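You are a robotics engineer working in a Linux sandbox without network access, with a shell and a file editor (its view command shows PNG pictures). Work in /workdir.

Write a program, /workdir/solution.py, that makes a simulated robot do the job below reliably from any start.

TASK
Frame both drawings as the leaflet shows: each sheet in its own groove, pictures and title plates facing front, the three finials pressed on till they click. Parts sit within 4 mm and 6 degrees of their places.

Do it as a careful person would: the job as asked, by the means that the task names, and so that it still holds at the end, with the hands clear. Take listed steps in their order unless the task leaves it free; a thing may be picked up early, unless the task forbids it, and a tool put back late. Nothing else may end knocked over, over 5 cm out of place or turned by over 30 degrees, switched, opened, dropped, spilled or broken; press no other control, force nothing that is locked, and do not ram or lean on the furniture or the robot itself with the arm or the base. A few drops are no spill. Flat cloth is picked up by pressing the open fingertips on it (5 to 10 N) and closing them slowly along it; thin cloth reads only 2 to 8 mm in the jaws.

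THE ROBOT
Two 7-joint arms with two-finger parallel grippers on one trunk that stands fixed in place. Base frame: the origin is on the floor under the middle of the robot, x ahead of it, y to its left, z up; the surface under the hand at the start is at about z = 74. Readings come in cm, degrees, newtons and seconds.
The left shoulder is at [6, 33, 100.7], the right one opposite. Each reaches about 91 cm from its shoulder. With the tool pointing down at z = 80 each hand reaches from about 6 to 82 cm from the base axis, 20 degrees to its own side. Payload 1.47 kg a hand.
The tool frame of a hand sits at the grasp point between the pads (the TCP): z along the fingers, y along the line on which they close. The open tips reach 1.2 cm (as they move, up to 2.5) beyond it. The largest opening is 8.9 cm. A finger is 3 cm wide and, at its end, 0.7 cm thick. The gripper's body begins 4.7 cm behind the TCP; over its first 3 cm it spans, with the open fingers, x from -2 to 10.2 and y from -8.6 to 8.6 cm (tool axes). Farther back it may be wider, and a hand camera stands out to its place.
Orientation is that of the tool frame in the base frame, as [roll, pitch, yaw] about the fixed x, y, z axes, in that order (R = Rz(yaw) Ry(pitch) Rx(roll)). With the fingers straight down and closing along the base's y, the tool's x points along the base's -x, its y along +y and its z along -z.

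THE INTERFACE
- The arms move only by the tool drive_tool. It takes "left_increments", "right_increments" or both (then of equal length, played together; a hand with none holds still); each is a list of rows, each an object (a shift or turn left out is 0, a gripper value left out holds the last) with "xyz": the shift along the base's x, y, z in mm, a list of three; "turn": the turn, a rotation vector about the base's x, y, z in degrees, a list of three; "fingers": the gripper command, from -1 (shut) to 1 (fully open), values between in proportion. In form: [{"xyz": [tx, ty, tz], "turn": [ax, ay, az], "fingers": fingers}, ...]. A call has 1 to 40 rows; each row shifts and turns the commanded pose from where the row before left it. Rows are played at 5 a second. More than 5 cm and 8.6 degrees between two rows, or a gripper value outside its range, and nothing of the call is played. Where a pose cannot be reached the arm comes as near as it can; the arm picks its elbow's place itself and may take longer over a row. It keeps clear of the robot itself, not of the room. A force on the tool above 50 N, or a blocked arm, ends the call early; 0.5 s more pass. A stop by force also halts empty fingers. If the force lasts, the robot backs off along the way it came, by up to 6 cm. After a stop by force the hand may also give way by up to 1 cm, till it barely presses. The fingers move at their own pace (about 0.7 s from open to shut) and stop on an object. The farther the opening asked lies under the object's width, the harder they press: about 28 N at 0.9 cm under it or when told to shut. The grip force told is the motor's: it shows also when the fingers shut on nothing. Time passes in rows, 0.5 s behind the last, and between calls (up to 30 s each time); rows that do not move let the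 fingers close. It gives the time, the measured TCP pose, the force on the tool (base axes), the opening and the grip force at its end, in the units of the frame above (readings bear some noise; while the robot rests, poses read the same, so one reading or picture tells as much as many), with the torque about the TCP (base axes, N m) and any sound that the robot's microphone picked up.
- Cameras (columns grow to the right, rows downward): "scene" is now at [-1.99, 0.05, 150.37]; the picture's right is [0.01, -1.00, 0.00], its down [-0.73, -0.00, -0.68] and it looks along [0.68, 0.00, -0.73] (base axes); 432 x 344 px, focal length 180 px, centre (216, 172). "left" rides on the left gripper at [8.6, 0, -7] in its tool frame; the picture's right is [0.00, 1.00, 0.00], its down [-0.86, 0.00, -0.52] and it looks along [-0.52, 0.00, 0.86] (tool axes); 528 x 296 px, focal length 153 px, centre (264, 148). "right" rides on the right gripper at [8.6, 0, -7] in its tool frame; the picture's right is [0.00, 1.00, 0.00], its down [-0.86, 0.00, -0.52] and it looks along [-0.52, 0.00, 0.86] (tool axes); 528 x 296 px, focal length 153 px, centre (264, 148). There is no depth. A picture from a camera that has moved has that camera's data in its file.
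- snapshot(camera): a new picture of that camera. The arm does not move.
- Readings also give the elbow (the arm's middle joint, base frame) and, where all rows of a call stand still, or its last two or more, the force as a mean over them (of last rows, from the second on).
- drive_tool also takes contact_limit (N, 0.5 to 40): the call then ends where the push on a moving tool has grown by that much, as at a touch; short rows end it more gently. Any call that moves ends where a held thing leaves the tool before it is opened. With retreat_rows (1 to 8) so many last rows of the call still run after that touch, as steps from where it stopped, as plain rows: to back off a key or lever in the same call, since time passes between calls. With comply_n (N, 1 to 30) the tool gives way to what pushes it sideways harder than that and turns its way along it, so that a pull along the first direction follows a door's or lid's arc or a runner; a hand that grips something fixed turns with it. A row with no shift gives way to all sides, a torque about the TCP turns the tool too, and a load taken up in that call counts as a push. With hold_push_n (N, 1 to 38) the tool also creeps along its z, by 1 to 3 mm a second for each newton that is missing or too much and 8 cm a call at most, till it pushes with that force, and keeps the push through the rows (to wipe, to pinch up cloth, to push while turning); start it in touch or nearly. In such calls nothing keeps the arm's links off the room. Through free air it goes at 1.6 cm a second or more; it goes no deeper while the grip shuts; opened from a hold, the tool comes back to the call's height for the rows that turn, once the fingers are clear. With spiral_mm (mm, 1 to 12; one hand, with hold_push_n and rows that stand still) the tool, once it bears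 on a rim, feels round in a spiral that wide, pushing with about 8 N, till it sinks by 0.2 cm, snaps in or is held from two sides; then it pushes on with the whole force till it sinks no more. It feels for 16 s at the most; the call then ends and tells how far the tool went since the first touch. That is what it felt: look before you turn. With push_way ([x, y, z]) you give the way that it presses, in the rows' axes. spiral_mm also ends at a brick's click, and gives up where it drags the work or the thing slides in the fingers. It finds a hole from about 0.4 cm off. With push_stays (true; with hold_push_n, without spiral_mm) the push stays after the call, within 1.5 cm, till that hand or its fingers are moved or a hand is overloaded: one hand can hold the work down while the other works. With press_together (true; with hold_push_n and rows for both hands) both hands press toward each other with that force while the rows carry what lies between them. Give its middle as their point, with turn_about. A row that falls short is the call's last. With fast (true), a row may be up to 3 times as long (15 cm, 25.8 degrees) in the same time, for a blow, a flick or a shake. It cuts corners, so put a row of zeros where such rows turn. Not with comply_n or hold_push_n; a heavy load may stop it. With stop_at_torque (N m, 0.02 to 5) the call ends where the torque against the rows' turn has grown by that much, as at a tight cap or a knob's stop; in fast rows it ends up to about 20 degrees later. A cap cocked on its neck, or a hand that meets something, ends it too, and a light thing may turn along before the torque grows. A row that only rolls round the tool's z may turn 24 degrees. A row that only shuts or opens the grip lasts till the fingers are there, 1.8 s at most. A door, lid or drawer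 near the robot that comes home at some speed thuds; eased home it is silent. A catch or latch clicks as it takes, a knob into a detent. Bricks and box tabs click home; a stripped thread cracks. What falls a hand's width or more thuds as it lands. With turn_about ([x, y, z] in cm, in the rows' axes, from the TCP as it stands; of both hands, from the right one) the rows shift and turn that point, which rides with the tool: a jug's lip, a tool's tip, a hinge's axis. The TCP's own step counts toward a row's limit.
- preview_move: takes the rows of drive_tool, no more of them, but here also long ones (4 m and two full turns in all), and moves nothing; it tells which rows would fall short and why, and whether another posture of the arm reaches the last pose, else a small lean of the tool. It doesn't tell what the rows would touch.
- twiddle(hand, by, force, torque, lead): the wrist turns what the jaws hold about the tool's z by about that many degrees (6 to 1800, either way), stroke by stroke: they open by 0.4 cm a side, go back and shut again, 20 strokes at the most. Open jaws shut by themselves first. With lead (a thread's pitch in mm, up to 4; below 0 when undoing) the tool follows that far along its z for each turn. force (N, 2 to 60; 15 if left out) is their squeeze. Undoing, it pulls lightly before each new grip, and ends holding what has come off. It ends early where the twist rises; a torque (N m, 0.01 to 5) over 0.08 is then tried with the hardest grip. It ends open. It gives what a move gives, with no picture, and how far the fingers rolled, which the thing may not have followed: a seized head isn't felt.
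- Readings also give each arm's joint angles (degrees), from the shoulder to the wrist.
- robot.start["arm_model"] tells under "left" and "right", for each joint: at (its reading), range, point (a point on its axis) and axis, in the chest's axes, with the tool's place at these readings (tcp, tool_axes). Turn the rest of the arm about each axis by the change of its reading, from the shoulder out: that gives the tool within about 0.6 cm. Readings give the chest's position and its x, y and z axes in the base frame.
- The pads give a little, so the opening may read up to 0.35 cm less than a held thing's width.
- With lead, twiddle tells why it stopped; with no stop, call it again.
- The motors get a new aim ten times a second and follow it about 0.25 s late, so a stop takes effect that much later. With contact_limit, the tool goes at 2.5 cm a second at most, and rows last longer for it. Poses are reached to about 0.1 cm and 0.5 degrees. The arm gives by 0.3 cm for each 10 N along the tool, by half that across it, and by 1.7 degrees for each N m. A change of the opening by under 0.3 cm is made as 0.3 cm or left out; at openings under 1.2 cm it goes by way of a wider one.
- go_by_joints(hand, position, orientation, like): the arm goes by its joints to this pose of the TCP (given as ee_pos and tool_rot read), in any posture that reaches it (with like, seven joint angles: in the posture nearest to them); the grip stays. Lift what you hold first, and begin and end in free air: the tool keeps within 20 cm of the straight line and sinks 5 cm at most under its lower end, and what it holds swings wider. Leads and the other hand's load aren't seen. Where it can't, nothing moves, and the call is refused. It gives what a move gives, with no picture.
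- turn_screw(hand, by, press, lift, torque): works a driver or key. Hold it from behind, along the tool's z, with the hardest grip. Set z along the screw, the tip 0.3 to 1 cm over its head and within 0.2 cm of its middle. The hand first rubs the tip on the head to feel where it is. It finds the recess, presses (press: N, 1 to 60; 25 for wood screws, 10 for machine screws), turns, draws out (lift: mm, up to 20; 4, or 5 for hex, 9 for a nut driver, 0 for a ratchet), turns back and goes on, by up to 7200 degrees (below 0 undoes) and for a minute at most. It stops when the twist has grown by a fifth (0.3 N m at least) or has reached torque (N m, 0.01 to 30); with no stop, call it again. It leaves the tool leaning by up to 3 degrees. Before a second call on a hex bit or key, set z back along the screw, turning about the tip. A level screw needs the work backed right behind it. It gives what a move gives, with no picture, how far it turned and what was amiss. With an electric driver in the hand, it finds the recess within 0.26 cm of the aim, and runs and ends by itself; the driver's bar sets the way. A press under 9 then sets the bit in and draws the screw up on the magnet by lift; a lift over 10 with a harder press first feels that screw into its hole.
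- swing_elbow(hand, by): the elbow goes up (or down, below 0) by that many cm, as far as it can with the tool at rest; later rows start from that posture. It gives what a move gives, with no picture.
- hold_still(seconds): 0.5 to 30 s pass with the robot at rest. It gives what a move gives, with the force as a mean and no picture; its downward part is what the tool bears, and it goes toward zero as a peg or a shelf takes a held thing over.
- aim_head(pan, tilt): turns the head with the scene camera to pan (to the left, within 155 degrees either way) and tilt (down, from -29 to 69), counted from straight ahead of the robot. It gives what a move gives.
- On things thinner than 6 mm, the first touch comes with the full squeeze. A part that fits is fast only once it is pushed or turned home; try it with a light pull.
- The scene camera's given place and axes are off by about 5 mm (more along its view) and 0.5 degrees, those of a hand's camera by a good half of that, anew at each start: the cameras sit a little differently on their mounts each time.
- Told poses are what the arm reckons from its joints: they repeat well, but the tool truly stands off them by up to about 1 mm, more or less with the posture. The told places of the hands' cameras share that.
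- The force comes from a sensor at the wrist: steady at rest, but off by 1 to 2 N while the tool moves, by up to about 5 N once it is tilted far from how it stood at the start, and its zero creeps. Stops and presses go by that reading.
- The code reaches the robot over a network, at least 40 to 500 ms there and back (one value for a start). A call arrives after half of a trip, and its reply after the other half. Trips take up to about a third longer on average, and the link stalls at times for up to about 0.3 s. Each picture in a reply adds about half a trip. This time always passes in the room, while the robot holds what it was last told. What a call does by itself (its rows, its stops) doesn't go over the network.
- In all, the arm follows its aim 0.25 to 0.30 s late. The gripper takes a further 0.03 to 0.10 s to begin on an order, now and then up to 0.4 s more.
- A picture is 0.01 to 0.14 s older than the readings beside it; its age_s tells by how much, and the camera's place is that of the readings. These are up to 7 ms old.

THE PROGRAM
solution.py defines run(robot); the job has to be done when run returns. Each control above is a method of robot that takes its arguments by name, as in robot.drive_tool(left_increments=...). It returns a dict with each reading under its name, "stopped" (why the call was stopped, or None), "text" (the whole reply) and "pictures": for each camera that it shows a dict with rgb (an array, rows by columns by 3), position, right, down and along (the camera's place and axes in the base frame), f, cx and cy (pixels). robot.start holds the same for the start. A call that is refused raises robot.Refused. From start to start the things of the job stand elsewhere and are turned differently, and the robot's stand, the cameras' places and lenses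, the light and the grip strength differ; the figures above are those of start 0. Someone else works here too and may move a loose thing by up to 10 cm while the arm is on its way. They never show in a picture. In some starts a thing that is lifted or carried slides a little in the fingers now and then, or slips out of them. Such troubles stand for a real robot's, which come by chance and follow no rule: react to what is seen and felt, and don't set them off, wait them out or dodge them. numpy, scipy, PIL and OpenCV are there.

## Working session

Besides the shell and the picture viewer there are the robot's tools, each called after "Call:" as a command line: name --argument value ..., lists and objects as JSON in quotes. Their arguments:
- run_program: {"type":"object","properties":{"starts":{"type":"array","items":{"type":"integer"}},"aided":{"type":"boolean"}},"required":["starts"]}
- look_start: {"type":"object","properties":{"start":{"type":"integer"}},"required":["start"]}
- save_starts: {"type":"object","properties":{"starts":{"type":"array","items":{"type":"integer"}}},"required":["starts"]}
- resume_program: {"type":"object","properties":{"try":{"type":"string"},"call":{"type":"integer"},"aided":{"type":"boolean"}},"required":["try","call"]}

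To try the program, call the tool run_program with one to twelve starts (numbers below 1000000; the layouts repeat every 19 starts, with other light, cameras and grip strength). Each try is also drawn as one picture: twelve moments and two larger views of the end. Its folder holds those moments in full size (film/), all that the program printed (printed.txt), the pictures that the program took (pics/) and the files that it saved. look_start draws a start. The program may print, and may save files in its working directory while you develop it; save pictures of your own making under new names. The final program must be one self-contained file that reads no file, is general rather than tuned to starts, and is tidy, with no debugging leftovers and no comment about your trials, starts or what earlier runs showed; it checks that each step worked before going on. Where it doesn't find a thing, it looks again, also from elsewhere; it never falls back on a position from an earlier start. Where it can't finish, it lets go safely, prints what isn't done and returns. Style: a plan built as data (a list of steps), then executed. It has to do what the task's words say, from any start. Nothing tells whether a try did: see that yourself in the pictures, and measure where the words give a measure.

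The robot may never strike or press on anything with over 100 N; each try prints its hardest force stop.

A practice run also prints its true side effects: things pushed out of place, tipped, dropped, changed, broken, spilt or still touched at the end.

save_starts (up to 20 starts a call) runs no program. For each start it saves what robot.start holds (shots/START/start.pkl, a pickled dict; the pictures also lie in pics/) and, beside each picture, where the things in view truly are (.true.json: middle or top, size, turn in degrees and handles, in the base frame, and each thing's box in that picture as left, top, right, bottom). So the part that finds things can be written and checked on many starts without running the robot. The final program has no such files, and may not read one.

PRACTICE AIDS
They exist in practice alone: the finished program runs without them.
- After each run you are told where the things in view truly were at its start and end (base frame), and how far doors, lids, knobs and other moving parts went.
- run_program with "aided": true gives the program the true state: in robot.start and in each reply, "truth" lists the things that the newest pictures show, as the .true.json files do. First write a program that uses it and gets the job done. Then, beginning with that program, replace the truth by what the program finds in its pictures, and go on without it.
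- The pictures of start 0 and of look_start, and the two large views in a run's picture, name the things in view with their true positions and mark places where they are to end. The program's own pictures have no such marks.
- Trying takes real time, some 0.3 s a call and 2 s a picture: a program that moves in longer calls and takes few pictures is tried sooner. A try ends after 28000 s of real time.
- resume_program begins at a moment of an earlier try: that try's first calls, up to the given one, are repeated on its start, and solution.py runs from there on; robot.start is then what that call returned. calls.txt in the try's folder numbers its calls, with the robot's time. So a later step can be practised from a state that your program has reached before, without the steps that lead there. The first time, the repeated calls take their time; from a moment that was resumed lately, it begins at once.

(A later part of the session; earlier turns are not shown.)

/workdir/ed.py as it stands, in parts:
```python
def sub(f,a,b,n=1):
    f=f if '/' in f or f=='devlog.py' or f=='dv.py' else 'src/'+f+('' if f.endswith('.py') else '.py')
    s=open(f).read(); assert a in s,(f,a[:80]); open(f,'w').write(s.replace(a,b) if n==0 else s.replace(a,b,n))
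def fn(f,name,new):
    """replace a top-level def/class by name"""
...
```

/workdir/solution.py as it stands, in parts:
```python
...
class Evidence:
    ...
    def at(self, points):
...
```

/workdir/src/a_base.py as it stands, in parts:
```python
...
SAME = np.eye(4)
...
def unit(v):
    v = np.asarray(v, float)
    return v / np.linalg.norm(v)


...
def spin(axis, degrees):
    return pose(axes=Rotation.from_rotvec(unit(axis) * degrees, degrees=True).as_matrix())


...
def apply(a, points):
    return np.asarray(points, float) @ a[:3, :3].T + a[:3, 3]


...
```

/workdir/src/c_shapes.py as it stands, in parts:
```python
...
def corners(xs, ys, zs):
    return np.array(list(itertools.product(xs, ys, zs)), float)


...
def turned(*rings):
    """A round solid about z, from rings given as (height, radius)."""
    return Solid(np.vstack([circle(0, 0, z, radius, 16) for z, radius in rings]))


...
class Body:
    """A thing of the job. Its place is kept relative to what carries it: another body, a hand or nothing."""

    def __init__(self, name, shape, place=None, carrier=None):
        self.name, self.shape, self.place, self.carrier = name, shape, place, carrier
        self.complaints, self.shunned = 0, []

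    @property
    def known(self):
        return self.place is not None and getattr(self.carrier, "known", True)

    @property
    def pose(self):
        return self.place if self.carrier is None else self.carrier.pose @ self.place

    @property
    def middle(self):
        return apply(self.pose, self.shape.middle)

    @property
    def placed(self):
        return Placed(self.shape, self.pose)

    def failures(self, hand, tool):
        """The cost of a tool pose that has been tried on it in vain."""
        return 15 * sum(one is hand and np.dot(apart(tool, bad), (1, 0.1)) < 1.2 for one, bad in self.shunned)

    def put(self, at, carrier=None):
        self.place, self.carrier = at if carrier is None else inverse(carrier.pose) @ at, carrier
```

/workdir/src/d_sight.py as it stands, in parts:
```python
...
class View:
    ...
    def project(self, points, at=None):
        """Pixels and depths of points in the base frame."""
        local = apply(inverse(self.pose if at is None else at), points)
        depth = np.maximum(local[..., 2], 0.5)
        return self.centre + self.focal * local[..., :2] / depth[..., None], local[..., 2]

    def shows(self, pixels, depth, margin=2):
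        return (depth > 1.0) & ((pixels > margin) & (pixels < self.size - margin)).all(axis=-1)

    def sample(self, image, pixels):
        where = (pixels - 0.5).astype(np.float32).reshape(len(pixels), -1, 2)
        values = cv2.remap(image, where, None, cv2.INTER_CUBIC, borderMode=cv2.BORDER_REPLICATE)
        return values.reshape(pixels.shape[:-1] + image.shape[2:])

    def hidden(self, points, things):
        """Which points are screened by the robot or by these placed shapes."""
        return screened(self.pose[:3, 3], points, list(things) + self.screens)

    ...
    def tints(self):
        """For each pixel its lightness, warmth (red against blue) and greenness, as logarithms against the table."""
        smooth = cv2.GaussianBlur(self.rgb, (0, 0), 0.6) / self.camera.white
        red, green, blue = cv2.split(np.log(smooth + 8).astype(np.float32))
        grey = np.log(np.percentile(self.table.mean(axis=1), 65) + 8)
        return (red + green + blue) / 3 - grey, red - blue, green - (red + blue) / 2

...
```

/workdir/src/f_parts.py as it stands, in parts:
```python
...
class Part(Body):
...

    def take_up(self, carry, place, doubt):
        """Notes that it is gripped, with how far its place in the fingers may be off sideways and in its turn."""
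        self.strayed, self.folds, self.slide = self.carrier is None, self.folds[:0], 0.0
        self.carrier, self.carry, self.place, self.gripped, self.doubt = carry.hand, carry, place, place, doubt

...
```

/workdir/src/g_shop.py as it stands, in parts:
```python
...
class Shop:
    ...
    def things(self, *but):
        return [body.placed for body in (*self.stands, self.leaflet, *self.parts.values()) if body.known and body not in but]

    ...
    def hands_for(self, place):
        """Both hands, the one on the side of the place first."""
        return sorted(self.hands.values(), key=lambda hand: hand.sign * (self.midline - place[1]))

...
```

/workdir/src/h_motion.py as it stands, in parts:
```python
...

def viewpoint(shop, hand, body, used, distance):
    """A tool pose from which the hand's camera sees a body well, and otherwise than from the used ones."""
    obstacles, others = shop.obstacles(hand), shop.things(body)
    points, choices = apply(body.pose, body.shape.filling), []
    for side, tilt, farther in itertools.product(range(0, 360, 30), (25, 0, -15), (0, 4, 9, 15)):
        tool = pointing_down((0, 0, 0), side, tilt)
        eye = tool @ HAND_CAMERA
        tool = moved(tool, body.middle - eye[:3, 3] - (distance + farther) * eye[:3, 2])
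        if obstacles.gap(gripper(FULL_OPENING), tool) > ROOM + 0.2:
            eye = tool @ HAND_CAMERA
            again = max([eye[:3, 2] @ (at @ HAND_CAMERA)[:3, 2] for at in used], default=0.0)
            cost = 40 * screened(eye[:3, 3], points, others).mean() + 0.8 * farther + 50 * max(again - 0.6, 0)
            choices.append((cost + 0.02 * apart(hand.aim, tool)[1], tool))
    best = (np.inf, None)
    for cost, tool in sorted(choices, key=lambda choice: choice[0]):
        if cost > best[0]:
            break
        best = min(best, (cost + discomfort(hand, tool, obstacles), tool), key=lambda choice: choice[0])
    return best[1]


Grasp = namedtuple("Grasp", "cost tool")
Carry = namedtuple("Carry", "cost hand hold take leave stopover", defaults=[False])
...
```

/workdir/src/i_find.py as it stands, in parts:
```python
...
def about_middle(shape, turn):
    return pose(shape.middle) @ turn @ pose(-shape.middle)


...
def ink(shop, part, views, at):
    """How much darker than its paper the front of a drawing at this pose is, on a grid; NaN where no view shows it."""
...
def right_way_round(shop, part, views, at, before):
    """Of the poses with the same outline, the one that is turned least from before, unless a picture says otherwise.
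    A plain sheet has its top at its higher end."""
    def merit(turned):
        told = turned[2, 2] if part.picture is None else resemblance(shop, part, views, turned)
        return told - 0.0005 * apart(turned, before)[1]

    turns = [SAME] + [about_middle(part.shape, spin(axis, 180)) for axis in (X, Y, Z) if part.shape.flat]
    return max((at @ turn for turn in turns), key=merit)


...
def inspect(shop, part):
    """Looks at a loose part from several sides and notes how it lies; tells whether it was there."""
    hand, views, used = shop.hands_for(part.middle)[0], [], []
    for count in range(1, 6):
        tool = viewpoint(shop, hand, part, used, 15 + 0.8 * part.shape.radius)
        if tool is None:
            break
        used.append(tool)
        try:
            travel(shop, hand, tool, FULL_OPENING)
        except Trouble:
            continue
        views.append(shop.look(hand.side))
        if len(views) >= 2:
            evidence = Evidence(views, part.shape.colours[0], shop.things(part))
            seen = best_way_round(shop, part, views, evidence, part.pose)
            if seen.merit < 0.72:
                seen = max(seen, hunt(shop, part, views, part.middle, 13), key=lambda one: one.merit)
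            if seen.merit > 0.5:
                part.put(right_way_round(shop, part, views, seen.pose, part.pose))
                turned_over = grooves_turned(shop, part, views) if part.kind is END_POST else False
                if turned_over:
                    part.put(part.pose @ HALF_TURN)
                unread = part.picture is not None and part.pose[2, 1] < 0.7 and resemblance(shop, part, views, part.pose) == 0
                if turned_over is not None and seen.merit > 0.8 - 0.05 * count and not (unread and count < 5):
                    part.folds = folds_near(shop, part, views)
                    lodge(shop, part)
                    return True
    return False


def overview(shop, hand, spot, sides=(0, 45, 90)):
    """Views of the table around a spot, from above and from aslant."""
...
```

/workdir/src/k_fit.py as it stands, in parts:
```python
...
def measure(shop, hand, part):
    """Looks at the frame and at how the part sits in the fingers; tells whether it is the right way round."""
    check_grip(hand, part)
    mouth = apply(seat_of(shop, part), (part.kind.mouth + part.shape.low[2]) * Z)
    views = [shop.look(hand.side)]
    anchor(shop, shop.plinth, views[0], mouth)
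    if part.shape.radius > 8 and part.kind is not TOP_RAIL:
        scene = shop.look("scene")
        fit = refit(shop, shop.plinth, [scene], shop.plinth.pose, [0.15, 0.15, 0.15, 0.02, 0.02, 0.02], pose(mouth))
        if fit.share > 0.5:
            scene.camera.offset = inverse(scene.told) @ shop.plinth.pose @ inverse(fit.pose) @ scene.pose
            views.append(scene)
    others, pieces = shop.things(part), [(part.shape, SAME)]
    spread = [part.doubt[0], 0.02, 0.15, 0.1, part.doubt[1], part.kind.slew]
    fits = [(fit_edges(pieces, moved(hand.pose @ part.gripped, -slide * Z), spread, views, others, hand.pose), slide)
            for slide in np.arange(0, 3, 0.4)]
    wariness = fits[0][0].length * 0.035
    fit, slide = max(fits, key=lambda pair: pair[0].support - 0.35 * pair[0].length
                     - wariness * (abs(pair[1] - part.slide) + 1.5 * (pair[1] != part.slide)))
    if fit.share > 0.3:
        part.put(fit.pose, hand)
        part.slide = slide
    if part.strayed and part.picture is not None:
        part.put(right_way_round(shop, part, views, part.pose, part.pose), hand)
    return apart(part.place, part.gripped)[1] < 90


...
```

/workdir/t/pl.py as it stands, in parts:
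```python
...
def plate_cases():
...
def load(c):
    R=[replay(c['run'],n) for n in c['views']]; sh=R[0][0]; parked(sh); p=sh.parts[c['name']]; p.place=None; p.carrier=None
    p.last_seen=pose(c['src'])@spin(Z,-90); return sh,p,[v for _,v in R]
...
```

```bash
cd /workdir && cat src/l_sheets.py devlog.py go.sh mk.sh tmp/x3.py
```

```text
# ---------------------------------------------------------------------------- parts that cannot be gripped as they lie

FINGERTIP, FINGER_GIVE, BITE, RAISED, STAND_OFF = 0.7, 0.35, 1.5, 62.0, 2.5

# path: tool poses from free air to the grip
Lift = namedtuple("Lift", "path opening hold pried")


class Edge:
    """The top edge of a lying sheet. It is raised about the hinge: a frame on the lower face at the
    sheet's foot, with z toward the top and y out of the upper face."""

    def __init__(self, at, aside, camera):
        self.at, self.camera = at, camera
        self.hinge = at @ (SAME if at[2, 1] > 0 else HALF_TURN) @ shift(aside, -SHEET_THICKNESS / 2)
        self.slope = np.degrees(np.arctan2(self.hinge[2, 2], self.hinge[2, 1]))

    def tool(self, slope, pitch, depth, gap, opening, above=0.0):
        """The tool at a pitch, with the edge at a slope, `depth` inside the fingertips and `gap` over the lower pad."""
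        corner = self.hinge @ spin(X, self.slope - slope) @ shift(0, above, SHEET_HEIGHT)
        return corner @ spin(X, slope - pitch) @ spin(Y, 180) @ shift(0, opening / 2 - gap, depth - tip_reach(opening)) @ self.camera

    def ending(self, path, slope, opening, pried=False):
        grip = self.tool(slope, slope, BITE, (opening - SHEET_THICKNESS) / 2, opening)
        raised = self.hinge @ spin(X, self.slope - slope) @ inverse(self.hinge) @ self.at
        return Lift(path + [grip], opening, Hold(inverse(raised) @ grip, SHEET_THICKNESS, 2.2, 0), pried)

    def scoop(self, pitch, depth, opening=3.0):
        """With one finger under an edge that is off the ground, and up with it."""
        hook = [self.tool(self.slope, pitch, inside, 0.25, opening) for inside in (depth - 3.5, depth)]
        arc = [self.tool(*angles, depth, 0.0, opening) for angles in np.linspace((self.slope + 3, pitch), (RAISED - 6, RAISED), 9)]
        return self.ending(hook + arc, RAISED, opening)

    def pry(self, away, opening=4.0):
        """A flat sheet is pushed against a rack and up with the back of one finger, and sinks onto the other."""
        def pushing(slope, depth=0.0, beyond=0.0):
            pitch = np.interp(slope, (10, 80), (90, 55))
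            return self.tool(slope, pitch, depth, opening + FINGERTIP + beyond, opening, SHEET_THICKNESS / 2)

        path = [pushing(0, depth, away + 1.5) for depth in (-2.5, 0)] + [pushing(slope) for slope in np.linspace(0, 80, 33)]
        return self.ending(path + [moved(path[-1], 0.6 * Z)], RAISED + 8, opening, True)


def rack_sides(shop):
    """The poses of a sheet that lies on the table with its foot against the middle of a side of a rack."""
    return [levelled(rack.pose, TABLE + SHEET_THICKNESS / 2) @ spin(Z, 90 * quarter) @ frame(rack.shape.high[quarter % 2] * X, X, Y)
            for rack in shop.racks.values() for quarter in range(4)]


def facing_like(at, other):
    return at if at[2, 1] * other[2, 1] > 0 else at @ HALF_TURN


def lies_flat(part, at):
    return part.kind.holds is SHEET_HOLDS and apply(at, part.shape.corners)[:, 2].max() < TABLE + 0.9


def lifts(shop, part, lying):
    """The ways to raise a sheet that lies at a pose, each with what speaks against it."""
    for at, camera in itertools.product(ways_up(part, lying), (SAME, HALF_TURN)):
        if lies_flat(part, at):
            for side in rack_sides(shop):
                along, _, away = apply(inverse(side) @ at, SHEET_HEIGHT * Z) - SHEET_HEIGHT * Z
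                if abs(along) < 9.5 and -0.5 < away < 2 * STAND_OFF and at[:3, 2] @ side[:3, 2] > 0.98:
                    yield 0, Edge(facing_like(side @ shift(along), at), 0, camera).pry(away)
        elif at[2, 2] > -0.05 and abs(at[2, 0]) < 0.2:
            for aside, pitch, depth in itertools.product(both_ways(0, 2.5), (55, 45, 35), (1.2, 0.8)):
                yield 3 * abs(aside) + 0.2 * (55 - pitch) + 15 * (1.2 - depth), Edge(at, aside, camera).scoop(pitch, depth)


def effort_along(hand, lift, obstacles):
    """What speaks against the path of a lift; infinite where the gripper has no room or the arm fails."""
    marks = lift.path[:2] + lift.path[2:-1:len(lift.path) // 8] + lift.path[-1:]
    gaps = []
    for tool in marks + [moved(marks[0], z * Z) for z in RISES[1:]]:
        gaps.append(obstacles.gap(gripper(lift.opening), tool))
        if gaps[-1] < 0.1 or lean(tool) > MOST_LEAN:
            return np.inf
    ends = [(joints, hand.chain.follow(marks, joints)) for joints in postures(hand, marks[0], obstacles)]
    return min((max(strain(first), strain(last)) for first, last in ends if last is not None), default=np.inf) + 3 / np.mean(gaps)


def best_lift(shop, part, lying):
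    """The cost, the hand's carry and the lift by which a sheet that lies at a pose best gets to its seat."""
    best = (np.inf, None, None)
    for hand in shop.hands.values():
        seat = seat_stance(shop, hand, part)
        for cost, lift in sorted(lifts(shop, part, lying), key=lambda pair: pair[0]):
            if cost < best[0]:
                cost += part.failures(hand, lift.path[-1]) + effort_along(hand, lift, seat.obstacles)
            if cost < best[0] and cost + seat.grasp(lift.hold).cost < best[0]:
                grasp = seat.grasp(lift.hold)
                best = (cost + grasp.cost, Carry(cost, hand, lift.hold, lift.path[-1], grasp.tool), lift)
    return best


def raise_sheet(shop, part, carry, lift):
    """Raises the top edge of a lying sheet and grips it."""
    hand, path = carry.hand, lift.path
    part.shunned.append((hand, path[-1]))
    travel(shop, hand, above(shop, hand, moved(path[0], -3 * Z), lift.opening), lift.opening, path[1::8] + path[-1:])
    hand.move(path[0], rest=1)
    if lift.pried:
        if not hand.move(hand.corrected(moved(path[1], -0.6 * Z)), pace=0.2, contact_limit=1.5):
            hand.nudge(0.7 * Z, rest=1)
        error = between(path[1], hand.pose)[0] * Z + FINGER_GIVE * unit(between(path[1], path[2])[0])
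        path = [moved(tool, error) for tool in path]
    told = [*map(hand.corrected, path)]
    blocked = hand.move(*told[1:3], pace=0.4, contact_limit=8) or hand.move(*told[3:-1], pace=1.0, rest=3, contact_limit=12)
    if not blocked:
        hand.move(told[-1], pace=0.8, contact_limit=6)
        hand.fingers(0)
        if abs(hand.opening - SHEET_THICKNESS) < 0.18:
            part.take_up(carry, inverse(carry.hold.tool), (0.3, 2.5))
            part.gripped = shift(z=-0.4) @ part.place
            hand.nudge(2.0 * Z, pace=0.7)
            return
    hand.move(above(shop, hand, hand.aim, lift.opening), opening=lift.opening, pace=0.7)
    raise Trouble(f"the {part.name} could not be raised")


def courses_to_rack(shop, part, floor):
    """The best ways over the table to where a flat sheet is pried up, each with what speaks against it."""
    goals = [floor.state(facing_like(side @ shift(along, 0, STAND_OFF), at) @ inverse(at) @ part.pose)
             for side in rack_sides(shop) for along in both_ways(0, 4, 7) for at in ways_up(part, part.pose)]
    best = np.inf
    for length, course in floor.courses([goal for goal in goals if floor.room(goal) > 1.0]):
        if 0.3 * length > best + 12:
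            break
        cost = 0.3 * length + best_lift(shop, part, course[-1])[0]
        best = min(best, cost)
        yield cost, course


def courses_off(shop, part, floor):
    """The straight ways on which a part comes clear of what it rests on, each with what speaks against it."""
    others = Obstacles(shop.things(part))
    least = min(others.gap(part.shape, part.pose), 0) - 0.2
    for way in map(heading, bearing(max(part.pose[:3, :3].T, key=lambda axis: np.hypot(*axis[:2]))) + np.arange(0, 360, 15)):
        course = [moved(part.pose, step * way) for step in range(25)]
        course = list(itertools.takewhile(lambda at: others.gap(part.shape, at) > least, course))
        costs = [steps + 10 * max(3 - floor.room(floor.state(at)), 0) for steps, at in enumerate(course)][4:]
        if costs:
            yield min(costs), course[:5 + np.argmin(costs)]


def edges_of(part):
    """For each edge of a flat part, the step from its middle to the edge and the edge's direction."""
    (across, up), (width, height) = part.pose[:3, ::2][:, :2].T, (part.shape.high - part.shape.low)[::2]
    return [(end * size / 2 * axis, other) for axis, other, size in ((across, up, width), (up, across, height)) for end in (-1, 1)]


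def fingertips_at(spot, side, tilt, opening, way=None):
    """The tool pose with the lowest corners of the fingertips on a spot or, given a way, a little short of it."""
    tool = pointing_down((0, 0, 0), side, tilt)
    tips = apply(tool, corners((-1.5, 1.5), both_ways(opening / 2 + FINGERTIP), [tip_reach(opening)]))
    low = tips[tips[:, 2] < tips[:, 2].min() + 0.1].mean(axis=0)
    return moved(tool, spot - low - (0 if way is None else (((tips - low) @ way).max() + 0.8) * way))


def pushing_holds(shop, part, way):
    """Ways to set the fingertips behind the edge of a flat part that trails as it moves along a way."""
    out, along = min(edges_of(part), key=lambda edge: edge[0] @ way / np.linalg.norm(edge[0]))
    ahead, spot, itself = unit(-out * (1, 1, 0)), part.middle + out, Obstacles([part.placed])
    ground = shop.ground(circle(*spot - 1.5 * ahead, 1.0))[:, 2].max() + 0.1
    styles = [(0.0, (90, -90), 6), (0.0, (0, 180), 10)]
    if abs(along[2]) < 0.3 and part.shape.radius > 8:
        styles.append((6.0, (0, 180), 0))
    for (opening, sides, cost), z, tilt in itertools.product(styles, {ground, max(ground, spot[2] - 1)}, both_ways(0, 15, 30)):
        for side in sides:
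            tool = fingertips_at(np.r_[spot[:2], z], bearing(ahead) + side, tilt, opening, ahead)
            if ahead @ way > 0.9 and min(itself.gap(gripper(opening), moved(tool, rise * Z)) for rise in RISES) > 0.2:
                yield Hold(inverse(part.pose) @ tool, 0.0, opening, cost + 0.2 * abs(tilt) + 2 * (z - ground) + 150 * (1 - ahead @ way))


def pressing_holds(part, course):
    """Ways to press on a part. A sheet is pressed with the corners of the open fingertips, best at its high end and
    where they stay on it as they creep; anything else with the shut fingertips."""
    size, back = part.shape.high - part.shape.low, inverse(part.pose)
    if part.kind.holds is not SHEET_HOLDS:
        for share, side, tilt in itertools.product(both_ways(0.05, 0.22), range(0, 360, 30), both_ways(8, 30)):
            spot = part.middle + share * size.max() * part.pose[:3, size.argmax()] + size.min() / 2 * Z
            yield Hold(back @ fingertips_at(spot, side, tilt, 0.0), size.min(), 0.0, 20 + 20 * abs(share) + 0.1 * abs(tilt))
        return
    for (out, along), share, opening in itertools.product(edges_of(part), (0.2, 0.55, 0.87), (FULL_OPENING, 5.0)):
        spots = apply(back, part.middle + share * out + np.outer((-1, 1), along) * (opening + FINGERTIP) / 2)
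        if abs(part.pose[2, 1]) > 0.8 and abs(along[2]) < 0.1 and part.shape.distance(spots).max() < 0:
            steps = np.array([apply(inverse(a) @ b, spots) - spots for a, b in zip(course, course[1:])])
            crept = spots + 1.5 * steps / np.linalg.norm(steps + 1e-6, axis=2, keepdims=True) * (1, 0, 1)
            cost = 25 + 30 * (part.shape.distance(crept) > 0).mean() + 2 * (FULL_OPENING - opening)
            cost += 6 * (part.middle[2] - TABLE) - 8 * share * out[2]
            for side, tilt in itertools.product((0, 180), both_ways(8, 25)):
                tool = fingertips_at(part.middle + share * out + size.min() / 2 * Z, bearing(out) + side, tilt, opening)
                yield Hold(back @ tool, size.min(), opening, cost + 0.3 * abs(tilt))


def best_slide(shop, part):
    """How best to slide a part: a flat sheet to a rack; or else into the open."""
    floor, best = Floor(shop, part, shop.cloth), Shove(np.inf)
    plans = [courses_to_rack, courses_off] if lies_flat(part, part.pose) else [courses_off]
    for courses in plans if floor.room(floor.state(part.pose)) > 0.7 else plans[::-1]:
        for cost, course in sorted(courses(shop, part, floor), key=lambda pair: pair[0]):
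            if cost < best.cost:
                touches = [*pressing_holds(part, course)]
                if part.shape.flat and courses is courses_off:
                    touches += pushing_holds(shop, part, unit(between(course[0], course[-1])[0]))
                shove = best_shove(shop, part, course, touches, best.cost - cost)
                best = best if shove.hand is None else shove._replace(cost=shove.cost + cost)
        if best.hand is not None:
            break
    return best


def drag(shop, part):
    """Slides a part under the fingertips or before them."""
    _, hand, hold, course = best_slide(shop, part)
    if hand is None:
        raise Blocked(f"the {part.name} cannot be moved as it lies")
    tools, pressed = [at @ hold.tool for at in (*course, blend(*course[-2:], 1 + FINGER_GIVE))], hold.width > 0
    part.shunned.append((hand, tools[0]))
    travel(shop, hand, above(shop, hand, tools[0], hold.opening), hold.opening, tools[::4])
    touched = hand.move(hand.corrected(moved(tools[0], -(2.0 if pressed else 0.5) * Z)), pace=0.3, contact_limit=1.5)
    with contextlib.suppress(Slipped):
        if pressed:
            hand.move(*[at_height(tool, hand.aim[2, 3]) for tool in tools[:1] * 3 + tools], pace=0.8, hold_push_n=5, push_way=[0, 0, -1])
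            hand.aim = hand.pose
        else:
            hand.nudge((0.1 if touched else 0.5) * Z, rest=1)
            hand.nudge(between(tools[0], tools[-1])[0], pace=0.5, contact_limit=3.5)
        hand.nudge(1.5 * Z)
    part.put(course[-1])
    hand.move(above(shop, hand, hand.aim, hold.opening))


def recover(shop, part):
    """Raises a lying sheet, or slides a part that cannot be gripped to a better place."""
    cost, carry, lift = best_lift(shop, part, part.pose) if part.kind.holds is SHEET_HOLDS else (np.inf, None, None)
    if cost < AWKWARD:
        raise_sheet(shop, part, carry, lift)
    else:
        drag(shop, part)


# ---- dev logging
import pickle as _pk, time as _tm, traceback as _tb
np.set_printoptions(precision=2,suppress=True,linewidth=200)
_LOG=open('log.txt','w'); _N=[0,0]; _S=[None]
def _log(*a): _LOG.write(' '.join(map(str,a))+'\n'); _LOG.flush()
def _state(shop):
    def car(b): return None if b.carrier is None else getattr(b.carrier,'name',None) or b.carrier.side
    return {'bodies':{b.name:(b.place,car(b),getattr(b,'last_seen',None),getattr(b,'gripped',None),getattr(b,'doubt',None)) for b in [shop.plinth,shop.leaflet,*shop.racks.values(),*shop.parts.values()]},
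            'pics':{n:p.picture for n,p in shop.parts.items()},'cloth':[t.pose for t in shop.cloth],'cams':{n:(c.offset,c.white) for n,c in shop.cameras.items()},'aims':{n:h.aim for n,h in shop.hands.items()}}
_call=Link.call
def _c(self,name,**k):
    _N[1]+=1; o=_call(self,name,**k); sd=k.get('hand') or ('left' if 'left_increments' in k else 'right'); rows=k.get(sd+'_increments',[])
    _log(f"   c{_N[1]} t{o['t']:.1f} {name[:5]} {sd[0]} n{len(rows)}",o[sd+'_ee_pos'],'F',o[sd+'_contact_force'],'op',o[sd+'_opening'],(o['stopped'] or '')[:45],o.get('heard') or '')
    return o
Link.call=_c
_ask=Link.ask
def _a(self,name,**k):
    if name!='preview_move': return _ask(self,name,**k)
    _N[1]+=1; o=_ask(self,name,**k)
    if any('short' in x for x in o): _log(f'  PREVIEW c{_N[1]} n{len([*k.values()][0])}',o['text'][:200])
    return o
Link.ask=_a
def _look(self,name):
    _S[0]=self; got={}
    rb=self.link.robot
    class P:
        def snapshot(_,camera): got['o']=rb.snapshot(camera=camera); return got['o']
    self.link.robot=P()
    try: v=_look0(self,name)
    finally: self.link.robot=rb
    _N[0]+=1; _N[1]+=1; v.n=_N[0]; v.truth=got['o'].get('truth'); _T[0]=v.truth
    _pk.dump({'pic':got['o']['pictures'][name],'cam':name,'last':{k:x for k,x in self.link.last.items() if k not in('pictures','arm_model')},'truth':v.truth,'state':_state(self)},open(f'v{_N[0]:03d}.pkl','wb'))
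    _log(f'   c{_N[1]} view {_N[0]} {name}'); return v
_look0=Shop.look; Shop.look=_look; _T=[None]
def _err(b):
    if not _T[0] or not b.known: return ''
    key={'drawing':'study','pane':'pane','plate':'plate','plinth':'plinth'}.get(getattr(getattr(b,'kind',None),'name','plinth'),getattr(getattr(b,'kind',None),'name',''))
    m=b.middle if b.shape is not PLINTH else apply(b.pose,-1.2*Z); c=[t for t in _T[0] if key in t['name']]
    if not c: return ''
    t=min(c,key=lambda t:np.linalg.norm(m-t['centre'])); return f"err {m-t['centre']} yaw {wrap(bearing(b.pose[:3,0])-t['yaw']):.1f} tilt {t['tilt']}"
def _wrap(name,fmt):
    f=globals()[name]
    def g(*a,**k):
        t0=_tm.process_time(); pre=fmt(a,None,True) if fmt.__code__.co_argcount==3 else None
        try: r=f(*a,**k)
        except Trouble as e: _log(f' !{name}: {e}'); raise
        _log(f' {name}',fmt(a,r,pre) if fmt.__code__.co_argcount==3 else fmt(a,r),f'[{_tm.process_time()-t0:.1f}s]'); return r
    globals()[name]=g
_wrap('anchor',lambda a,r:f'{a[1].name} share {r.share:.2f} len {r.length:.0f} at {a[1].pose[:3,3]} {bearing(a[1].pose[:3,0]):.1f} '+(_err(a[1]) if a[1].shape is PLINTH else ''))
_wrap('presence',lambda a,r:f'{a[1].name} {r:.2f}')
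_wrap('hunt',lambda a,r:f'{a[1].name} {r.merit:.2f} {apply(r.pose,a[1].shape.middle)} up {r.pose[2,:3]}')
_wrap('best_way_round',lambda a,r:f'{a[1].name} {r.merit:.2f} {apply(r.pose,a[1].shape.middle)} up {r.pose[2,:3]}')
_wrap('stripes',lambda a,r:f'{r}')
_wrap('inspect',lambda a,r:f'{a[1].name} {r} '+_err(a[1]))
_wrap('find_stand',lambda a,r:f'{a[1].name} {r} '+(f'{a[1].pose[:3,3]} {bearing(a[1].pose[:3,0]):.1f}' if r else ''))
_wrap('learn_mount',lambda a,r:f'{untwist(a[1][0].camera.offset)}')
_wrap('best_slide',lambda a,r:r.hand and f'{r.hand.side} cost {r.cost:.0f} {"press" if r.hold.width else "push"} op {r.hold.opening} lean {lean(r.course[0]@r.hold.tool):.0f} by {between(r.course[0],r.course[-1])[0]}')
_wrap('choose_carry',lambda a,r:r is not None and f'{r.hand.side} cost {r.cost:.1f} hold {r.hold.cost} w {r.hold.width} cam {bearing(r.take[:3,0]):.0f} lean {lean(r.take):.0f} -> {bearing(r.leave[:3,0]):.0f} {lean(r.leave):.0f} {r.stopover}')
_wrap('best_lift',lambda a,r:f'{apply(a[2],a[1].shape.middle)} {r[0]:.1f} '+(f'{r[1].hand.side} pry {r[2].pried} lean {lean(r[2].path[1]):.0f}' if r[1] else ''))
_wrap('resemblance',lambda a,r:f'{r:.2f}')
_wrap('drag',lambda a,r:f'{a[1].middle} {bearing(a[1].pose[:3,2]):.0f}')
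_wrap('measure',lambda a,r,pre:a[2].place.copy() if pre is True else f'{a[2].name} moved in tool {untwist(a[2].place@inverse(pre))} over seat {untwist(inverse(seat_of(a[0],a[2]))@a[2].pose)[:5]} '+_err(a[2]))
_attempt=attempt
def attempt(shop,step):
    _S[0]=shop
    if _FROM:
        if step.words!=_FROM[0]: return True
        st=_pk.loads(_FROM.pop()); _FROM.clear()
        B={b.name:b for b in [shop.leaflet,shop.plinth,*shop.racks.values(),*shop.parts.values()]}; B.update(shop.hands); B['rail']=B['top rail']
        for n,(pl,car,ls,gr,*db) in st['bodies'].items(): B[n].place,B[n].carrier,B[n].last_seen,B[n].gripped,B[n].doubt=pl,B.get(car),ls,gr,(db or [None])[0]
        for n,(o,w) in st['cams'].items(): shop.cameras[n].offset,shop.cameras[n].white=o,w
        for n,p in st.get('pics',{}).items(): B[n].picture=p
        shop.cloth=[Placed(TUFT,p) for p in st.get('cloth',[])]
        for n,a in st['aims'].items(): shop.hands[n].aim=a
        if not shop.leaflet.known: shop.leaflet.put(shift(max(b.middle[0] for b in shop.racks.values()) + 15.7, shop.midline, TABLE) @ spin(Y, 30) @ spin(Z, -90))
    _log('STEP',step.words,f'c{_N[1]}'); _pk.dump(_state(shop),open(f'state_c{_N[1]}.pkl','wb'))
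    ok=_attempt(shop,step); _log('DONE' if ok else 'FAILED',step.words)
    return ok or (_SKIP and 'post' not in step.words and 'kit' not in step.words and 'plinth' not in step.words)
_FROM=[]; _SKIP=False
_regain=regain
def regain(shop):
    _log(' REGAIN'); _regain(shop)
_wrap('insert',lambda a,r:f'{a[2].name} height {height_over_seat(a[0],a[2]):.2f}')
_run=run
def run(robot):
    _pk.dump({k:v for k,v in robot.start.items() if k!='pictures'},open('start.pkl','wb'))
    try: _run(robot)
    except SystemExit: pass
    except Exception: print(_tb.format_exc()[-900:]); _log(_tb.format_exc())
    print('calls',_N[1],'views',_N[0],'cpu',round(_tm.process_time()))
_cs=check_seated
def check_seated(shop,hand,part):
    got=[]; lk=shop.look; shop.look=lambda n:(got.append(lk(n)),got[-1])[1]
    try: _cs(shop,hand,part)
    finally:
        del shop.look
        if got and part.known:
            at=part.pose; f=fit_edges([(part.shape,SAME)],at,[0.25,0.25,0.3,3,2,2] if part.shape.radius<5 else [0.2,0.2,0.3,1,0.5,1],got,shop.things(part),pose(part.middle))
            _log(f' seated {part.name} share {f.share:.2f} len {f.length:.0f} off {apply(inverse(at)@f.pose,part.shape.middle)-part.shape.middle} {apart(at,f.pose)[1]:.1f}')
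# usage: go.sh RUN:CALL ...   (step words are taken from the log's STEP line of that call)
cd /workdir; ./py - "$@" <<'P'
import sys,glob,re
D={}
for a in sys.argv[1:]:
    r,c=a.split(':'); d=glob.glob(f'/workdir/runs/{r}')[0]
    w=re.findall(r'STEP (.*) c'+c+r'\n',open(d+'/log.txt').read())[-1]
    t=float(re.search(r'^'+c+r' (\S+) s',open(d+'/calls.txt').read(),re.M)[1])
    D[t]=(w,open(f'{d}/state_c{c}.pkl','rb').read(),int(c)); print(r,c,w)
open('/workdir/tmp/extra.py','w').write(f'''_CASES={D!r}
_run3=run
def run(robot):
    w,s,c=_CASES[min(_CASES,key=lambda t:abs(t-robot.start["t"]))]; _FROM[:]=[w,s]; _N[1]=c; _W[0]=w; _run3(robot)
_W=[None]
def _once(shop,name):
    try: _exp(shop,name)
    except Trouble as e: _log('TROUBLE',e)
    raise SystemExit
_mp=make_plan
def make_plan(): return [s._replace(action=_once) if s.words==_W[0] else s for s in _mp()]
''')
P
./mk.sh tmp/extra.py ${X:-tmp/x3.py}
#!/bin/bash
# usage: mk.sh [extra.py ...]  -> solution.py (sources + logging)
cat src/[a-z]_*.py devlog.py "$@" > solution.py
print=_log
def _exp(shop,name):
    ok=_attempt(shop,Step('x','fit the '+name,press_finial if 'finial' in name else fit_part,(name,))); _log('RESULT',name,ok)
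```

```bash
cd /workdir && cat t/pl.py; ls t tmp | tr '\n' ' '; cat tmp/stress.py tmp/x2.py | head -70; cat dv.py | head -70
```

```text
exec(open('/workdir/t/cs.py').read())
def plate_cases():
    out=[]
    for d in sorted(glob.glob('/workdir/runs/03[89]_*')):
        for m in re.finditer(r'^DROP (\w+ title plate) from \[(.*?)\] views (\[.*?\]) (\[.*\)\])',open(d+'/log.txt').read(),re.M):
            t=eval(m[4]); out.append(dict(run=d.split('/')[-1],name=m[1],views=eval(m[3]),at=np.array(t[0][0]),tilt=t[0][2],src=np.array(m[2].split(),float)))
    out.append(dict(run='050_start64',name='right title plate',views=[105,106,107,108,109,110],at=np.array([49.5,-9.2,76.55]),tilt=90,src=np.array([47,-10,88.])))
    out.append(dict(run='050_start64',name='right title plate',views=[117,118,119,120,112,113,114],at=np.array([38.1,-32.1,75.4]),tilt=0,src=np.array([38,-32,75.])))
    out.append(dict(run='050_start70',name='right title plate',views=[153,154,155,156,157,158,159,160,161],at=np.array([54,-18.3,75.]),tilt=90,src=np.array([50,-19,95.])))
    return out
def load(c):
    R=[replay(c['run'],n) for n in c['views']]; sh=R[0][0]; parked(sh); p=sh.parts[c['name']]; p.place=None; p.carrier=None
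    p.last_seen=pose(c['src'])@spin(Z,-90); return sh,p,[v for _,v in R]
def crop(v,at,w=44,h=34,sc=2.2,things=(),label=None):
    x,y=np.clip(v.project(at)[0],(w,h),v.size-(w,h)).astype(int)
    return overlay(v,list(things),[],(x-w,y-h,x+w,y+h),sc,label=label)
t: a1.py a2.py a3.py a4.py a5.py a6.py a7.py a8.py a9.py b1.py c1.py c2.py c3.py cal1.py cal2.py cal3.py col1.py col2.py col3.py cs.py d1.py ds.py f1.py f2.py fake.py h1.py h2.py h3.py h4.py j1.py j2.py k1.py k2.py m1.py m2.py o1.py p1.py p2.py pl.py r1.py s0.py s1.py s2.py s3.py s4.py s5.py s6.py s7.py v.py v1.py  tmp: a.png a.py an.py b.png c.png cal.pkl cal.txt col.pkl col2.pkl dropx.py extra.py hook.py m.png m_left.png o1.txt plates_left.pkl plates_right.pkl prof sheetcases.pkl skip.py sl.py sl2.py sl3.py slides.pkl stress.py t1.py t2.py x.py x1.py x2.py x3.py # forced slips for practice: _WANT(name,rng) -> how many times to drop it
import random as _r
_DROPS={}
def _truth_of(shop,part):
    key={'drawing':'study'}.get(part.kind.name,part.kind.name.split()[-1]); c=[t for t in (_T[0] or []) if key in t['name']]
    return [(t['centre'],t['yaw'],t['tilt']) for t in c]
_deliver=deliver
def deliver(shop,hand,part):
    n=_DROPS.get(part.name,0); r=_r.Random(f"{part.name}{n}{_SALT}{shop.link.robot.start['left_ee_pos']}{shop.link.robot.start['pictures']['scene']['f'] if 'scene' in shop.link.robot.start.get('pictures',{}) else 0}")
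    if part.carry.stopover or not _WANT(part.name,n,r):
        _DROPS[part.name]=n+(not part.carry.stopover)*99; return _deliver(shop,hand,part)
    _DROPS[part.name]=n+1
    park(shop,shop.other_hand(hand)); path=best_route(shop,hand,hover_over_seat(shop,hand,part))
    if path is None: return _deliver(shop,hand,part)
    path=stations(hand.aim,*path)[:40]; k=r.randrange(1+len(path)//5,len(path)+1); P=[hand.aim]+path[:k+2]
    rows=[{"xyz":(10*w).tolist(),"turn":t.tolist()} for w,t in map(between,P,P[1:])][:40]; rows[k-1]['fingers']=min(1,2*(hand.opening+1.2)/8.9-1)
    shop.link.call('drive_tool',**{hand.side+'_increments':rows}); hand.aim=hand.pose
    try: hand.fingers(0)
    except Slipped: pass
    _log('RELEASED',part.name,k,len(path),hand.opening); _pk.dump(_state(shop),open(f'state_c{_N[1]}.pkl','wb'))
    raise Slipped('forced')
_locate=locate
def locate(shop,part):
    if not part.known or part.carrier is None: _pk.dump(_state(shop),open(f'state_c{_N[1]}.pkl','wb')); _log('STEP fit the '+part.name,f'c{_N[1]}')
    _locate(shop,part)
_SALT=0
print=_log
_WANT=lambda name,n,r: n<1 and r.random()<(1 if 'plate' in name else 0.15 if 'post' in name else 0.3)
ROUNDS=2; TRIES=3; _SKIP=False
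_attempt2=attempt
def attempt(shop,step):
    ok=_attempt2(shop,step); _FAILS[step.words]=_FAILS.get(step.words,0)+(not ok)
    return ok or (_FAILS[step.words]>=2 and 'post' not in step.words)
_FAILS={}
_locate2=locate
def locate(shop,part):
    if 'plate' in part.name and _DROPS.get(part.name):
        hand=shop.hands[part.side]; spot=part.last_seen[:3,3]; views=[shop.look('scene')]+overview(shop,hand,spot)
        c=[t for v in views for t in v.truth if ('gold' if part.side=='left' else 'silver') in t['name']]
        if c:
            t=c[0]; part.put(pose(t['centre'])@spin(Z,t['yaw'])@spin(X,t['tilt'])@pose(-part.shape.middle)); used=[]
            for k in range(3):
                used.append(viewpoint(shop,hand,part,used,17.5))
                if used[-1] is None: break
                try: travel(shop,hand,used[-1],8.9); views.append(shop.look(hand.side))
                except Trouble: pass
            _log('DROP',part.name,'from',spot,'views',[v.n for v in views],[(t['centre'],t['yaw'],t['tilt'])])
            part.put(part.pose,shop.plinth); return
    _locate2(shop,part)
# offline development helpers
import glob,pickle,json,sys,time
src=''.join(open(f).read() for f in sorted(glob.glob('/workdir/src/[a-z]_*.py')))
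exec(compile(src,'all','exec'),globals())
from PIL import Image, ImageDraw
np.set_printoptions(precision=2,suppress=True,linewidth=200)
def rundir(s): return f'/workdir/runs/{"013" if s<10 else "014"}_start{s}'
def toolpose(last,side): return pose(last[side+'_ee_pos'],Rotation.from_euler('xyz',last[side+'_tool_rot'],degrees=True).as_matrix())
def loadview(f,cam):
    o=pickle.load(open(f,'rb')); last=o['last']
    scr=[Placed(gripper(last[s+'_opening']),toolpose(last,s)) for s in('left','right')]
    v=View(cam,o['pic'],scr); v.last=last; v.truth=o['truth']; v.file=f
    return v
def overlay(v,things,others=(),crop=None,sc=3,col='lime',at=None,label=None):
    l,t,r,b=crop or (0,0,*v.size)
    im=Image.fromarray(v.rgb.astype(np.uint8)).crop((l,t,r,b)).resize((int((r-l)*sc),int((b-t)*sc)),Image.BICUBIC); D=ImageDraw.Draw(im)
    for th in things:
        p=v.probe([th],[x for x in things if x is not th]+list(others),2)
        if p is None: continue
        for px,n,ln in zip(p.pixels,p.normals,p.lengths):
            d=n[::-1]*(-1,1)*ln*2.2; a=(px-d-(l,t))*sc; e=(px+d-(l,t))*sc
            D.line([*a,*e],fill=col)
    if label: D.text((3,3),label,fill='red')
    return im
def side(ims,out='/workdir/tmp/m.png',cols=None):
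    cols=cols or len(ims)
    w=max(i.width for i in ims);h=max(i.height for i in ims)
    W=Image.new('RGB',(cols*w,-(-len(ims)//cols)*h))
    for i,im in enumerate(ims): W.paste(im,((i%cols)*w,(i//cols)*h))
    W.save(out)
def truths(s):
    T={}
    for f in glob.glob(rundir(s)+'/*.pkl'):
        for t in pickle.load(open(f,'rb'))['truth']: T[(t['name'],tuple(t['centre']))]=t
    return list(T.values())
def true_rack(T,sign):
    t=[t for t in T if ('pot s' if sign>0 else 'leaf s') in t['name']][0]; b=[t for t in T if 'backing' in t['name'] and t['centre'][1]*sign>0][0]
    R=spin(Z,t['yaw']+90); return pose(np.array(t['centre'][:2]+[75.8])-apply(R,[-10.5,6*sign,0]),R[:3,:3])
def true_plinth(T):
    t=[t for t in T if 'plinth' in t['name']][0]; return pose(t['centre'][:2]+[76.4])@spin(Z,t['yaw'])
def restore(sh,st):
    B={b.name:b for b in [sh.leaflet,sh.plinth,*sh.racks.values(),*sh.parts.values()]}; B.update(sh.hands); B['rail']=B['top rail']
    for n,(pl,car,ls,*gr) in st['bodies'].items():
        B[n].gripped,B[n].doubt=(gr+[None,None])[:2]; B[n].place=pl; B[n].carrier=B.get(car); B[n].last_seen=ls
    for n,(o,w) in st['cams'].items(): sh.cameras[n].offset=o; sh.cameras[n].white=w
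    for n,p in st.get('pics',{}).items(): B[n].picture=p
    sh.cloth=[Placed(TUFT,p) for p in st.get('cloth',[])]
    for n,a in st['aims'].items(): sh.hands[n].aim=a
    if not sh.leaflet.known and all(b.known for b in sh.racks.values()): sh.leaflet.put(shift(max(b.middle[0] for b in sh.racks.values()) + 15.7, sh.midline, TABLE) @ spin(Y, 30) @ spin(Z, -90))
def rdir(r): return glob.glob(f'/workdir/runs/{r}')[0] if '_' in str(r) else glob.glob(f'/workdir/runs/{int(r):03d}_*')[0]
def replay(r,n,state=None):
    """shop as it was when view n was taken, and that view"""
    d=rdir(r); o=pickle.load(open(f'{d}/v{n:03d}.pkl','rb'))
    class Rb:
        start=pickle.load(open(f'{d}/start.pkl','rb'))
        class Refused(Exception): pass
        def preview_move(self,**k): return {}
        def snapshot(self,camera): return {'pictures':{camera:o['pic']}}
    sh=Shop(Rb()); sh.link.last=dict(o['last']); restore(sh,o['state']); v=sh.look(o['cam']); v.truth=o['truth']; v.n=n
    if state is not None: restore(sh,pickle.load(open(f'{d}/state_c{state}.pkl','rb')))
    return sh,v
def setpose(sh,h,g,q=None):
    q=h.rest if q is None else q
    l=sh.link.last; l[h.side+'_ee_pos']=g[:3,3]; l[h.side+'_tool_rot']=Rotation.from_matrix(g[:3,:3]).as_euler('xyz',degrees=True); l[h.side+'_joint angles']=q; h.aim=g
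def parked(sh):
    for h in sh.hands.values(): setpose(sh,h,h.park)
def raw(r,n,crop=None,sc=2):
    im=Image.fromarray(pickle.load(open(f'{rdir(r)}/v{n:03d}.pkl','rb'))['pic']['rgb'])
    if crop: im=im.crop(crop)
    im=im.resize((int(im.width*sc),int(im.height*sc)),Image.BICUBIC); ImageDraw.Draw(im).text((3,3),f'{r} v{n}',fill='red'); return im
```

```bash
cd /workdir && cat t/p2.py t/p1.py; cat ed.py
```

```text
exec(open('t/fake.py').read())
ims=[]
for s in range(19):
    sh,V=fake(s); T=truths(s)
    for p in sh.parts.values(): p.put(sh.racks[p.side].pose@p.home,sh.racks[p.side])
    pr={p:presence(sh,p,V[p.side][1:4],p.pose) for p in sh.parts.values()}; miss=[p for p in pr if pr[p]<.45]
    for p in miss: p.place=None
    for p in miss:
        t0=time.time(); vs=V[p.side][:4]; se=hunt(sh,p,vs); p.put(se.pose)
        c=[t for t in T if p.kind.name in t['name']] or T; m=apply(se.pose,[0,0,1.5 if p.kind is KNOB else 7.1]); t=min(c,key=lambda t:np.linalg.norm(m-t['centre']))
        print(s,p.name,f'{se.merit:.2f}',m,m-t['centre'],round(np.degrees(np.arccos(min(1,se.pose[2,2])))),t['tilt'],f'{time.time()-t0:.1f}')
        v=V['left' if m[1]>0 else 'right'][1]; v=V[p.side][3] if s==3 and p.kind is not KNOB else v; c=v.project(m)[0].astype(int); r=20 if p.kind is KNOB else 60
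        ims.append(overlay(v,[p.placed],sh.things(p),crop=(c[0]-r,c[1]-r,c[0]+r,c[1]+r),sc=100/r,label=f'{s} {p.name}'))
side(ims,cols=7)
exec(open('/workdir/t/pl.py').read())
ims=[]; res=[]
for i,c in enumerate(plate_cases()):
    if not re.search(sys.argv[1],c['name']): continue
    sh,p,V=load(c); t0=time.time()
    if i==18: c['at']=np.array([47.3,-27.3,75.5]); V=V[:4]
    s=hunt(sh,p,V[:4],c['src'],26); m=apply(s.pose,p.shape.middle); o=f"{i} {c['name'][:5]} tilt {c['tilt']} hunt {s.merit:.2f} err {np.linalg.norm(m-c['at']):.1f}"
    if len(V)>4:
        W=V[4:]; ev=Evidence(W,p.shape.colours[0],sh.things(p)); s2=best_way_round(sh,p,W,ev,s.pose); o+=f" close {s2.merit:.2f}"
        if s2.merit<0.72: s2=max(s2,hunt(sh,p,W,m,13),key=lambda x:x.merit)
        o+=f" {s2.merit:.2f} err {np.linalg.norm(apply(s2.pose,p.shape.middle)-c['at']):.1f} up {s2.pose[2,:3]}"
    else: s2=s
    print(o,f'{time.time()-t0:.0f}s',flush=True); res.append((i,s2.pose))
    ims+=[crop(v,c['at'],40,28,things=[Placed(p.shape,s2.pose)],label=f"{i} v{v.n}") for v in (V+V)[1:7]]
side(ims,cols=6); pickle.dump(res,open(f'/workdir/tmp/plates_{sys.argv[1]}.pkl','wb'))
def sub(f,a,b,n=1):
    f=f if '/' in f or f=='devlog.py' or f=='dv.py' else 'src/'+f+('' if f.endswith('.py') else '.py')
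    s=open(f).read(); assert a in s,(f,a[:80]); open(f,'w').write(s.replace(a,b) if n==0 else s.replace(a,b,n))
def fn(f,name,new):
    """replace a top-level def/class by name"""
    import re
    f=f if f.startswith('src/') else 'src/'+f+('' if f.endswith('.py') else '.py'); s=open(f).read()
    m=re.search(r'^(def|class) '+name+r'\b.*?(?=^\S|\Z)',s,re.S|re.M); assert m,(f,name)
    end=m.end()
    if s[end:end+1]==')': raise Exception('odd')
    open(f,'w').write((s[:m.start()]+(new.strip('\n')+'\n\n\n' if new else '')+s[end:]).rstrip('\n')+'\n')
```

```bash
cd /workdir && ./py - <<'E'
from ed import *
fn('i_find','resemblance','''
def lettering(shop, part, views, at):
    """For each view of the front of a plate at this pose, how much more it ripples where its title is than below that."""
    rows = np.r_[np.linspace(0.65, 1.25, 4), np.linspace(-0.45, 0.15, 4)]
    points = apply(at, corners(np.linspace(-2.3, 2.3, 38), [-0.15], rows))
    for view in views:
        pixels, depth = view.project(points)
        seen = view.shows(pixels, depth) & ~view.hidden(points, shop.things(part))
        if unit(points.mean(axis=0) - view.pose[:3, 3]) @ at[:3, 1] > 0.4 and view.focal > 3.5 * depth.mean() and seen.mean() > 0.8:
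            lightness = view.sample(view.tints[0], pixels).reshape(-1, len(rows))
            ripple = np.median(np.abs(lightness - cv2.GaussianBlur(lightness, (1, 19), 3)), axis=0)
            yield ripple[:4].mean() - ripple[4:].mean()


def resemblance(shop, part, views, at):
    """From -0.5 to 0.5, how well the views show the part's picture or title at this pose; 0 if they do not tell."""
    if part.picture is None:
        told = [*lettering(shop, part, views, at)]
        return np.clip(np.mean(told) / 0.03 - 0.25, -0.5, 0.5) if told else 0.0
    both = np.array([part.picture, ink(shop, part, views, at)])
    both = both[:, ~np.isnan(both).any(axis=0)]
    if both.shape[1] < 80:
        return 0.0
    (learnt, shared), (_, seen) = np.cov(both)
    return shared / np.sqrt(learnt * max(seen, 0.2 * learnt)) - 0.5
''')
sub('i_find','told = turned[2, 2] if part.picture is None else resemblance(shop, part, views, turned)','told = resemblance(shop, part, views, turned) if part.faced else turned[2, 2]')
sub('i_find','unless a picture says otherwise','unless its face says otherwise')
sub('i_find','unread = part.picture is not None and part.pose[2, 1] < 0.7','unread = part.faced and part.pose[2, 1] < 0.7')
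sub('i_find','''    hand, views, used = shop.hands_for(part.middle)[0], [], []
''','''    hand, used = shop.hands_for(part.middle)[0], []
    views = overview(shop, hand, part.middle, (0, 45)) if part.kind.name == "plate" else []
''')
sub('i_find','if len(views) >= 2:\n            evidence','if count >= 2 and len(views) >= 2:\n            evidence')
sub('k_fit','if part.strayed and part.picture is not None:','if part.strayed and part.faced:')
sub('f_parts','''    def take_up(self''','''    @property
    def faced(self):
        """Whether it can be seen which is its front."""
        return self.picture is not None or self.kind.name == "plate"

    def take_up(self''')
E
cat > t/p3.py <<'E'
exec(open('/workdir/t/pl.py').read())
P=dict(pickle.load(open('/workdir/tmp/plates_left.pkl','rb'))+pickle.load(open('/workdir/tmp/plates_right.pkl','rb')))
ims=[]
for i,c in enumerate(plate_cases()):
    sh,p,V=load(c); at=P[i]
    if np.linalg.norm(apply(at,p.shape.middle)-c['at'])>1 and i!=18: print(i,'miss'); continue
    r=right_way_round(sh,p,V,at,at)
    print(i,c['name'][:5],'tilt',c['tilt'],'frontup %.1f'%-r[2,1],'top %.1f'%r[2,2],[ (np.array([*lettering(sh,p,V,r@about_middle(p.shape,t))])*1000).round().astype(int).tolist() for t in (SAME,spin(Z,180))])
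E
./py t/p3.py
```

```text
0 right tilt 90 frontup -1.0 top 0.0 [[], [0, -1, 0, -1, 0]]
1 left  tilt 107 frontup 0.9 top -0.3 [[30, 25, 51, 55, 48], []]
2 left  tilt 15 frontup 0.0 top -1.0 [[], [-2]]
3 right tilt 90 frontup 1.0 top -0.0 [[24, 29, 19, 64, 41, 45], []]
4 left  tilt 73 frontup -0.9 top -0.3 [[], [0, -1, 1, 0, 0, 0]]
5 left  tilt 1 frontup -0.2 top 1.0 [[], []]
6 left  tilt 90 frontup 1.0 top -0.0 [[25, 43, 36, 4, 7, 39], []]
7 miss
8 left  tilt 90 frontup -1.0 top -0.0 [[], [0, 0, 1, -1, 0, 1]]
9 left  tilt 1 frontup 0.0 top 1.0 [[], []]
10 right tilt 90 frontup 1.0 top 0.0 [[0, 1, 19, 11, 26, 17], []]
11 left  tilt 90 frontup 1.0 top -0.0 [[43, 38, 32, 4, 22, 26], []]
12 right tilt 8 frontup -0.2 top 1.0 [[], []]
13 left  tilt 10 frontup 0.1 top -1.0 [[], []]
14 left  tilt 90 frontup -1.0 top 0.0 [[], [0, -1, 0, -1, 0, -1]]
15 right tilt 0 frontup 0.0 top 1.0 [[], [8]]
16 right tilt 90 frontup 1.0 top -0.1 [[15, 21, 32, 5, 9], []]
17 right tilt 0 frontup -0.0 top -1.0 [[38], [2]]
18 right tilt 90 frontup -1.0 top -0.0 [[], []]
```

```bash
cd /workdir && ./py - <<'E'
from ed import *
sub('h_motion','''            choices.append((cost + 0.02''','''            cost += 12 * part.faced * max(0.55 - eye[:3, 2] @ part.pose[:3, 1], 0)
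            choices.append((cost + 0.02''')
s=open('src/h_motion.py').read()
i=s.index('def viewpoint'); j=s.index('Grasp = named')
s=s[:i]+s[i:j].replace('body','part')+s[j:]
open('src/h_motion.py','w').write(s)
E
for r in 64 70 69 59 60; do echo $r; grep -n "STEP" runs/050_start$r/log.txt | uniq -f1 | tail -8 | tr '\n' ';'; echo; done; ./go.sh 050_start64:407 050_start70:675 050_start59:93 050_start60:329
```

```text
64
445:STEP fit the top rail c272;477:STEP fit the right finial c291;521:STEP fit the left finial c319;566:STEP fit the middle finial c348;609:STEP fit the left title plate c375;647:STEP fit the right title plate c400;954:STEP fit the right title plate c586;1375:STEP fit the right title plate c822;
70
811:STEP fit the left finial c544;854:STEP fit the middle finial c566;898:STEP fit the left finial c594;940:STEP fit the left finial c615;986:STEP fit the left title plate c645;1019:STEP fit the right title plate c665;1583:STEP fit the right title plate c979;1996:STEP fit the right title plate c1220;
69
456:STEP fit the top rail c283;488:STEP fit the right finial c302;531:STEP fit the left finial c329;576:STEP fit the middle finial c358;618:STEP fit the left title plate c384;653:STEP fit the right title plate c406;792:STEP fit the right title plate c514;1231:STEP fit the right title plate c755;
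59
147:STEP fit the middle post c85;215:STEP fit the middle post c123;387:STEP fit the middle post c227;540:STEP fit the left backing c326;583:STEP fit the right backing c343;645:STEP fit the left backing c375;715:STEP fit the right backing c417;817:STEP fit the right backing c481;
60
511:STEP fit the top rail c311;542:STEP fit the right finial c329;585:STEP fit the left finial c351;627:STEP fit the middle finial c377;669:STEP fit the right finial c403;719:STEP fit the left title plate c437;752:STEP fit the right title plate c457;784:STEP take the hands clear c476;Traceback (most recent call last):
  File "<stdin>", line 5, in <module>
IndexError: list index out of range
```

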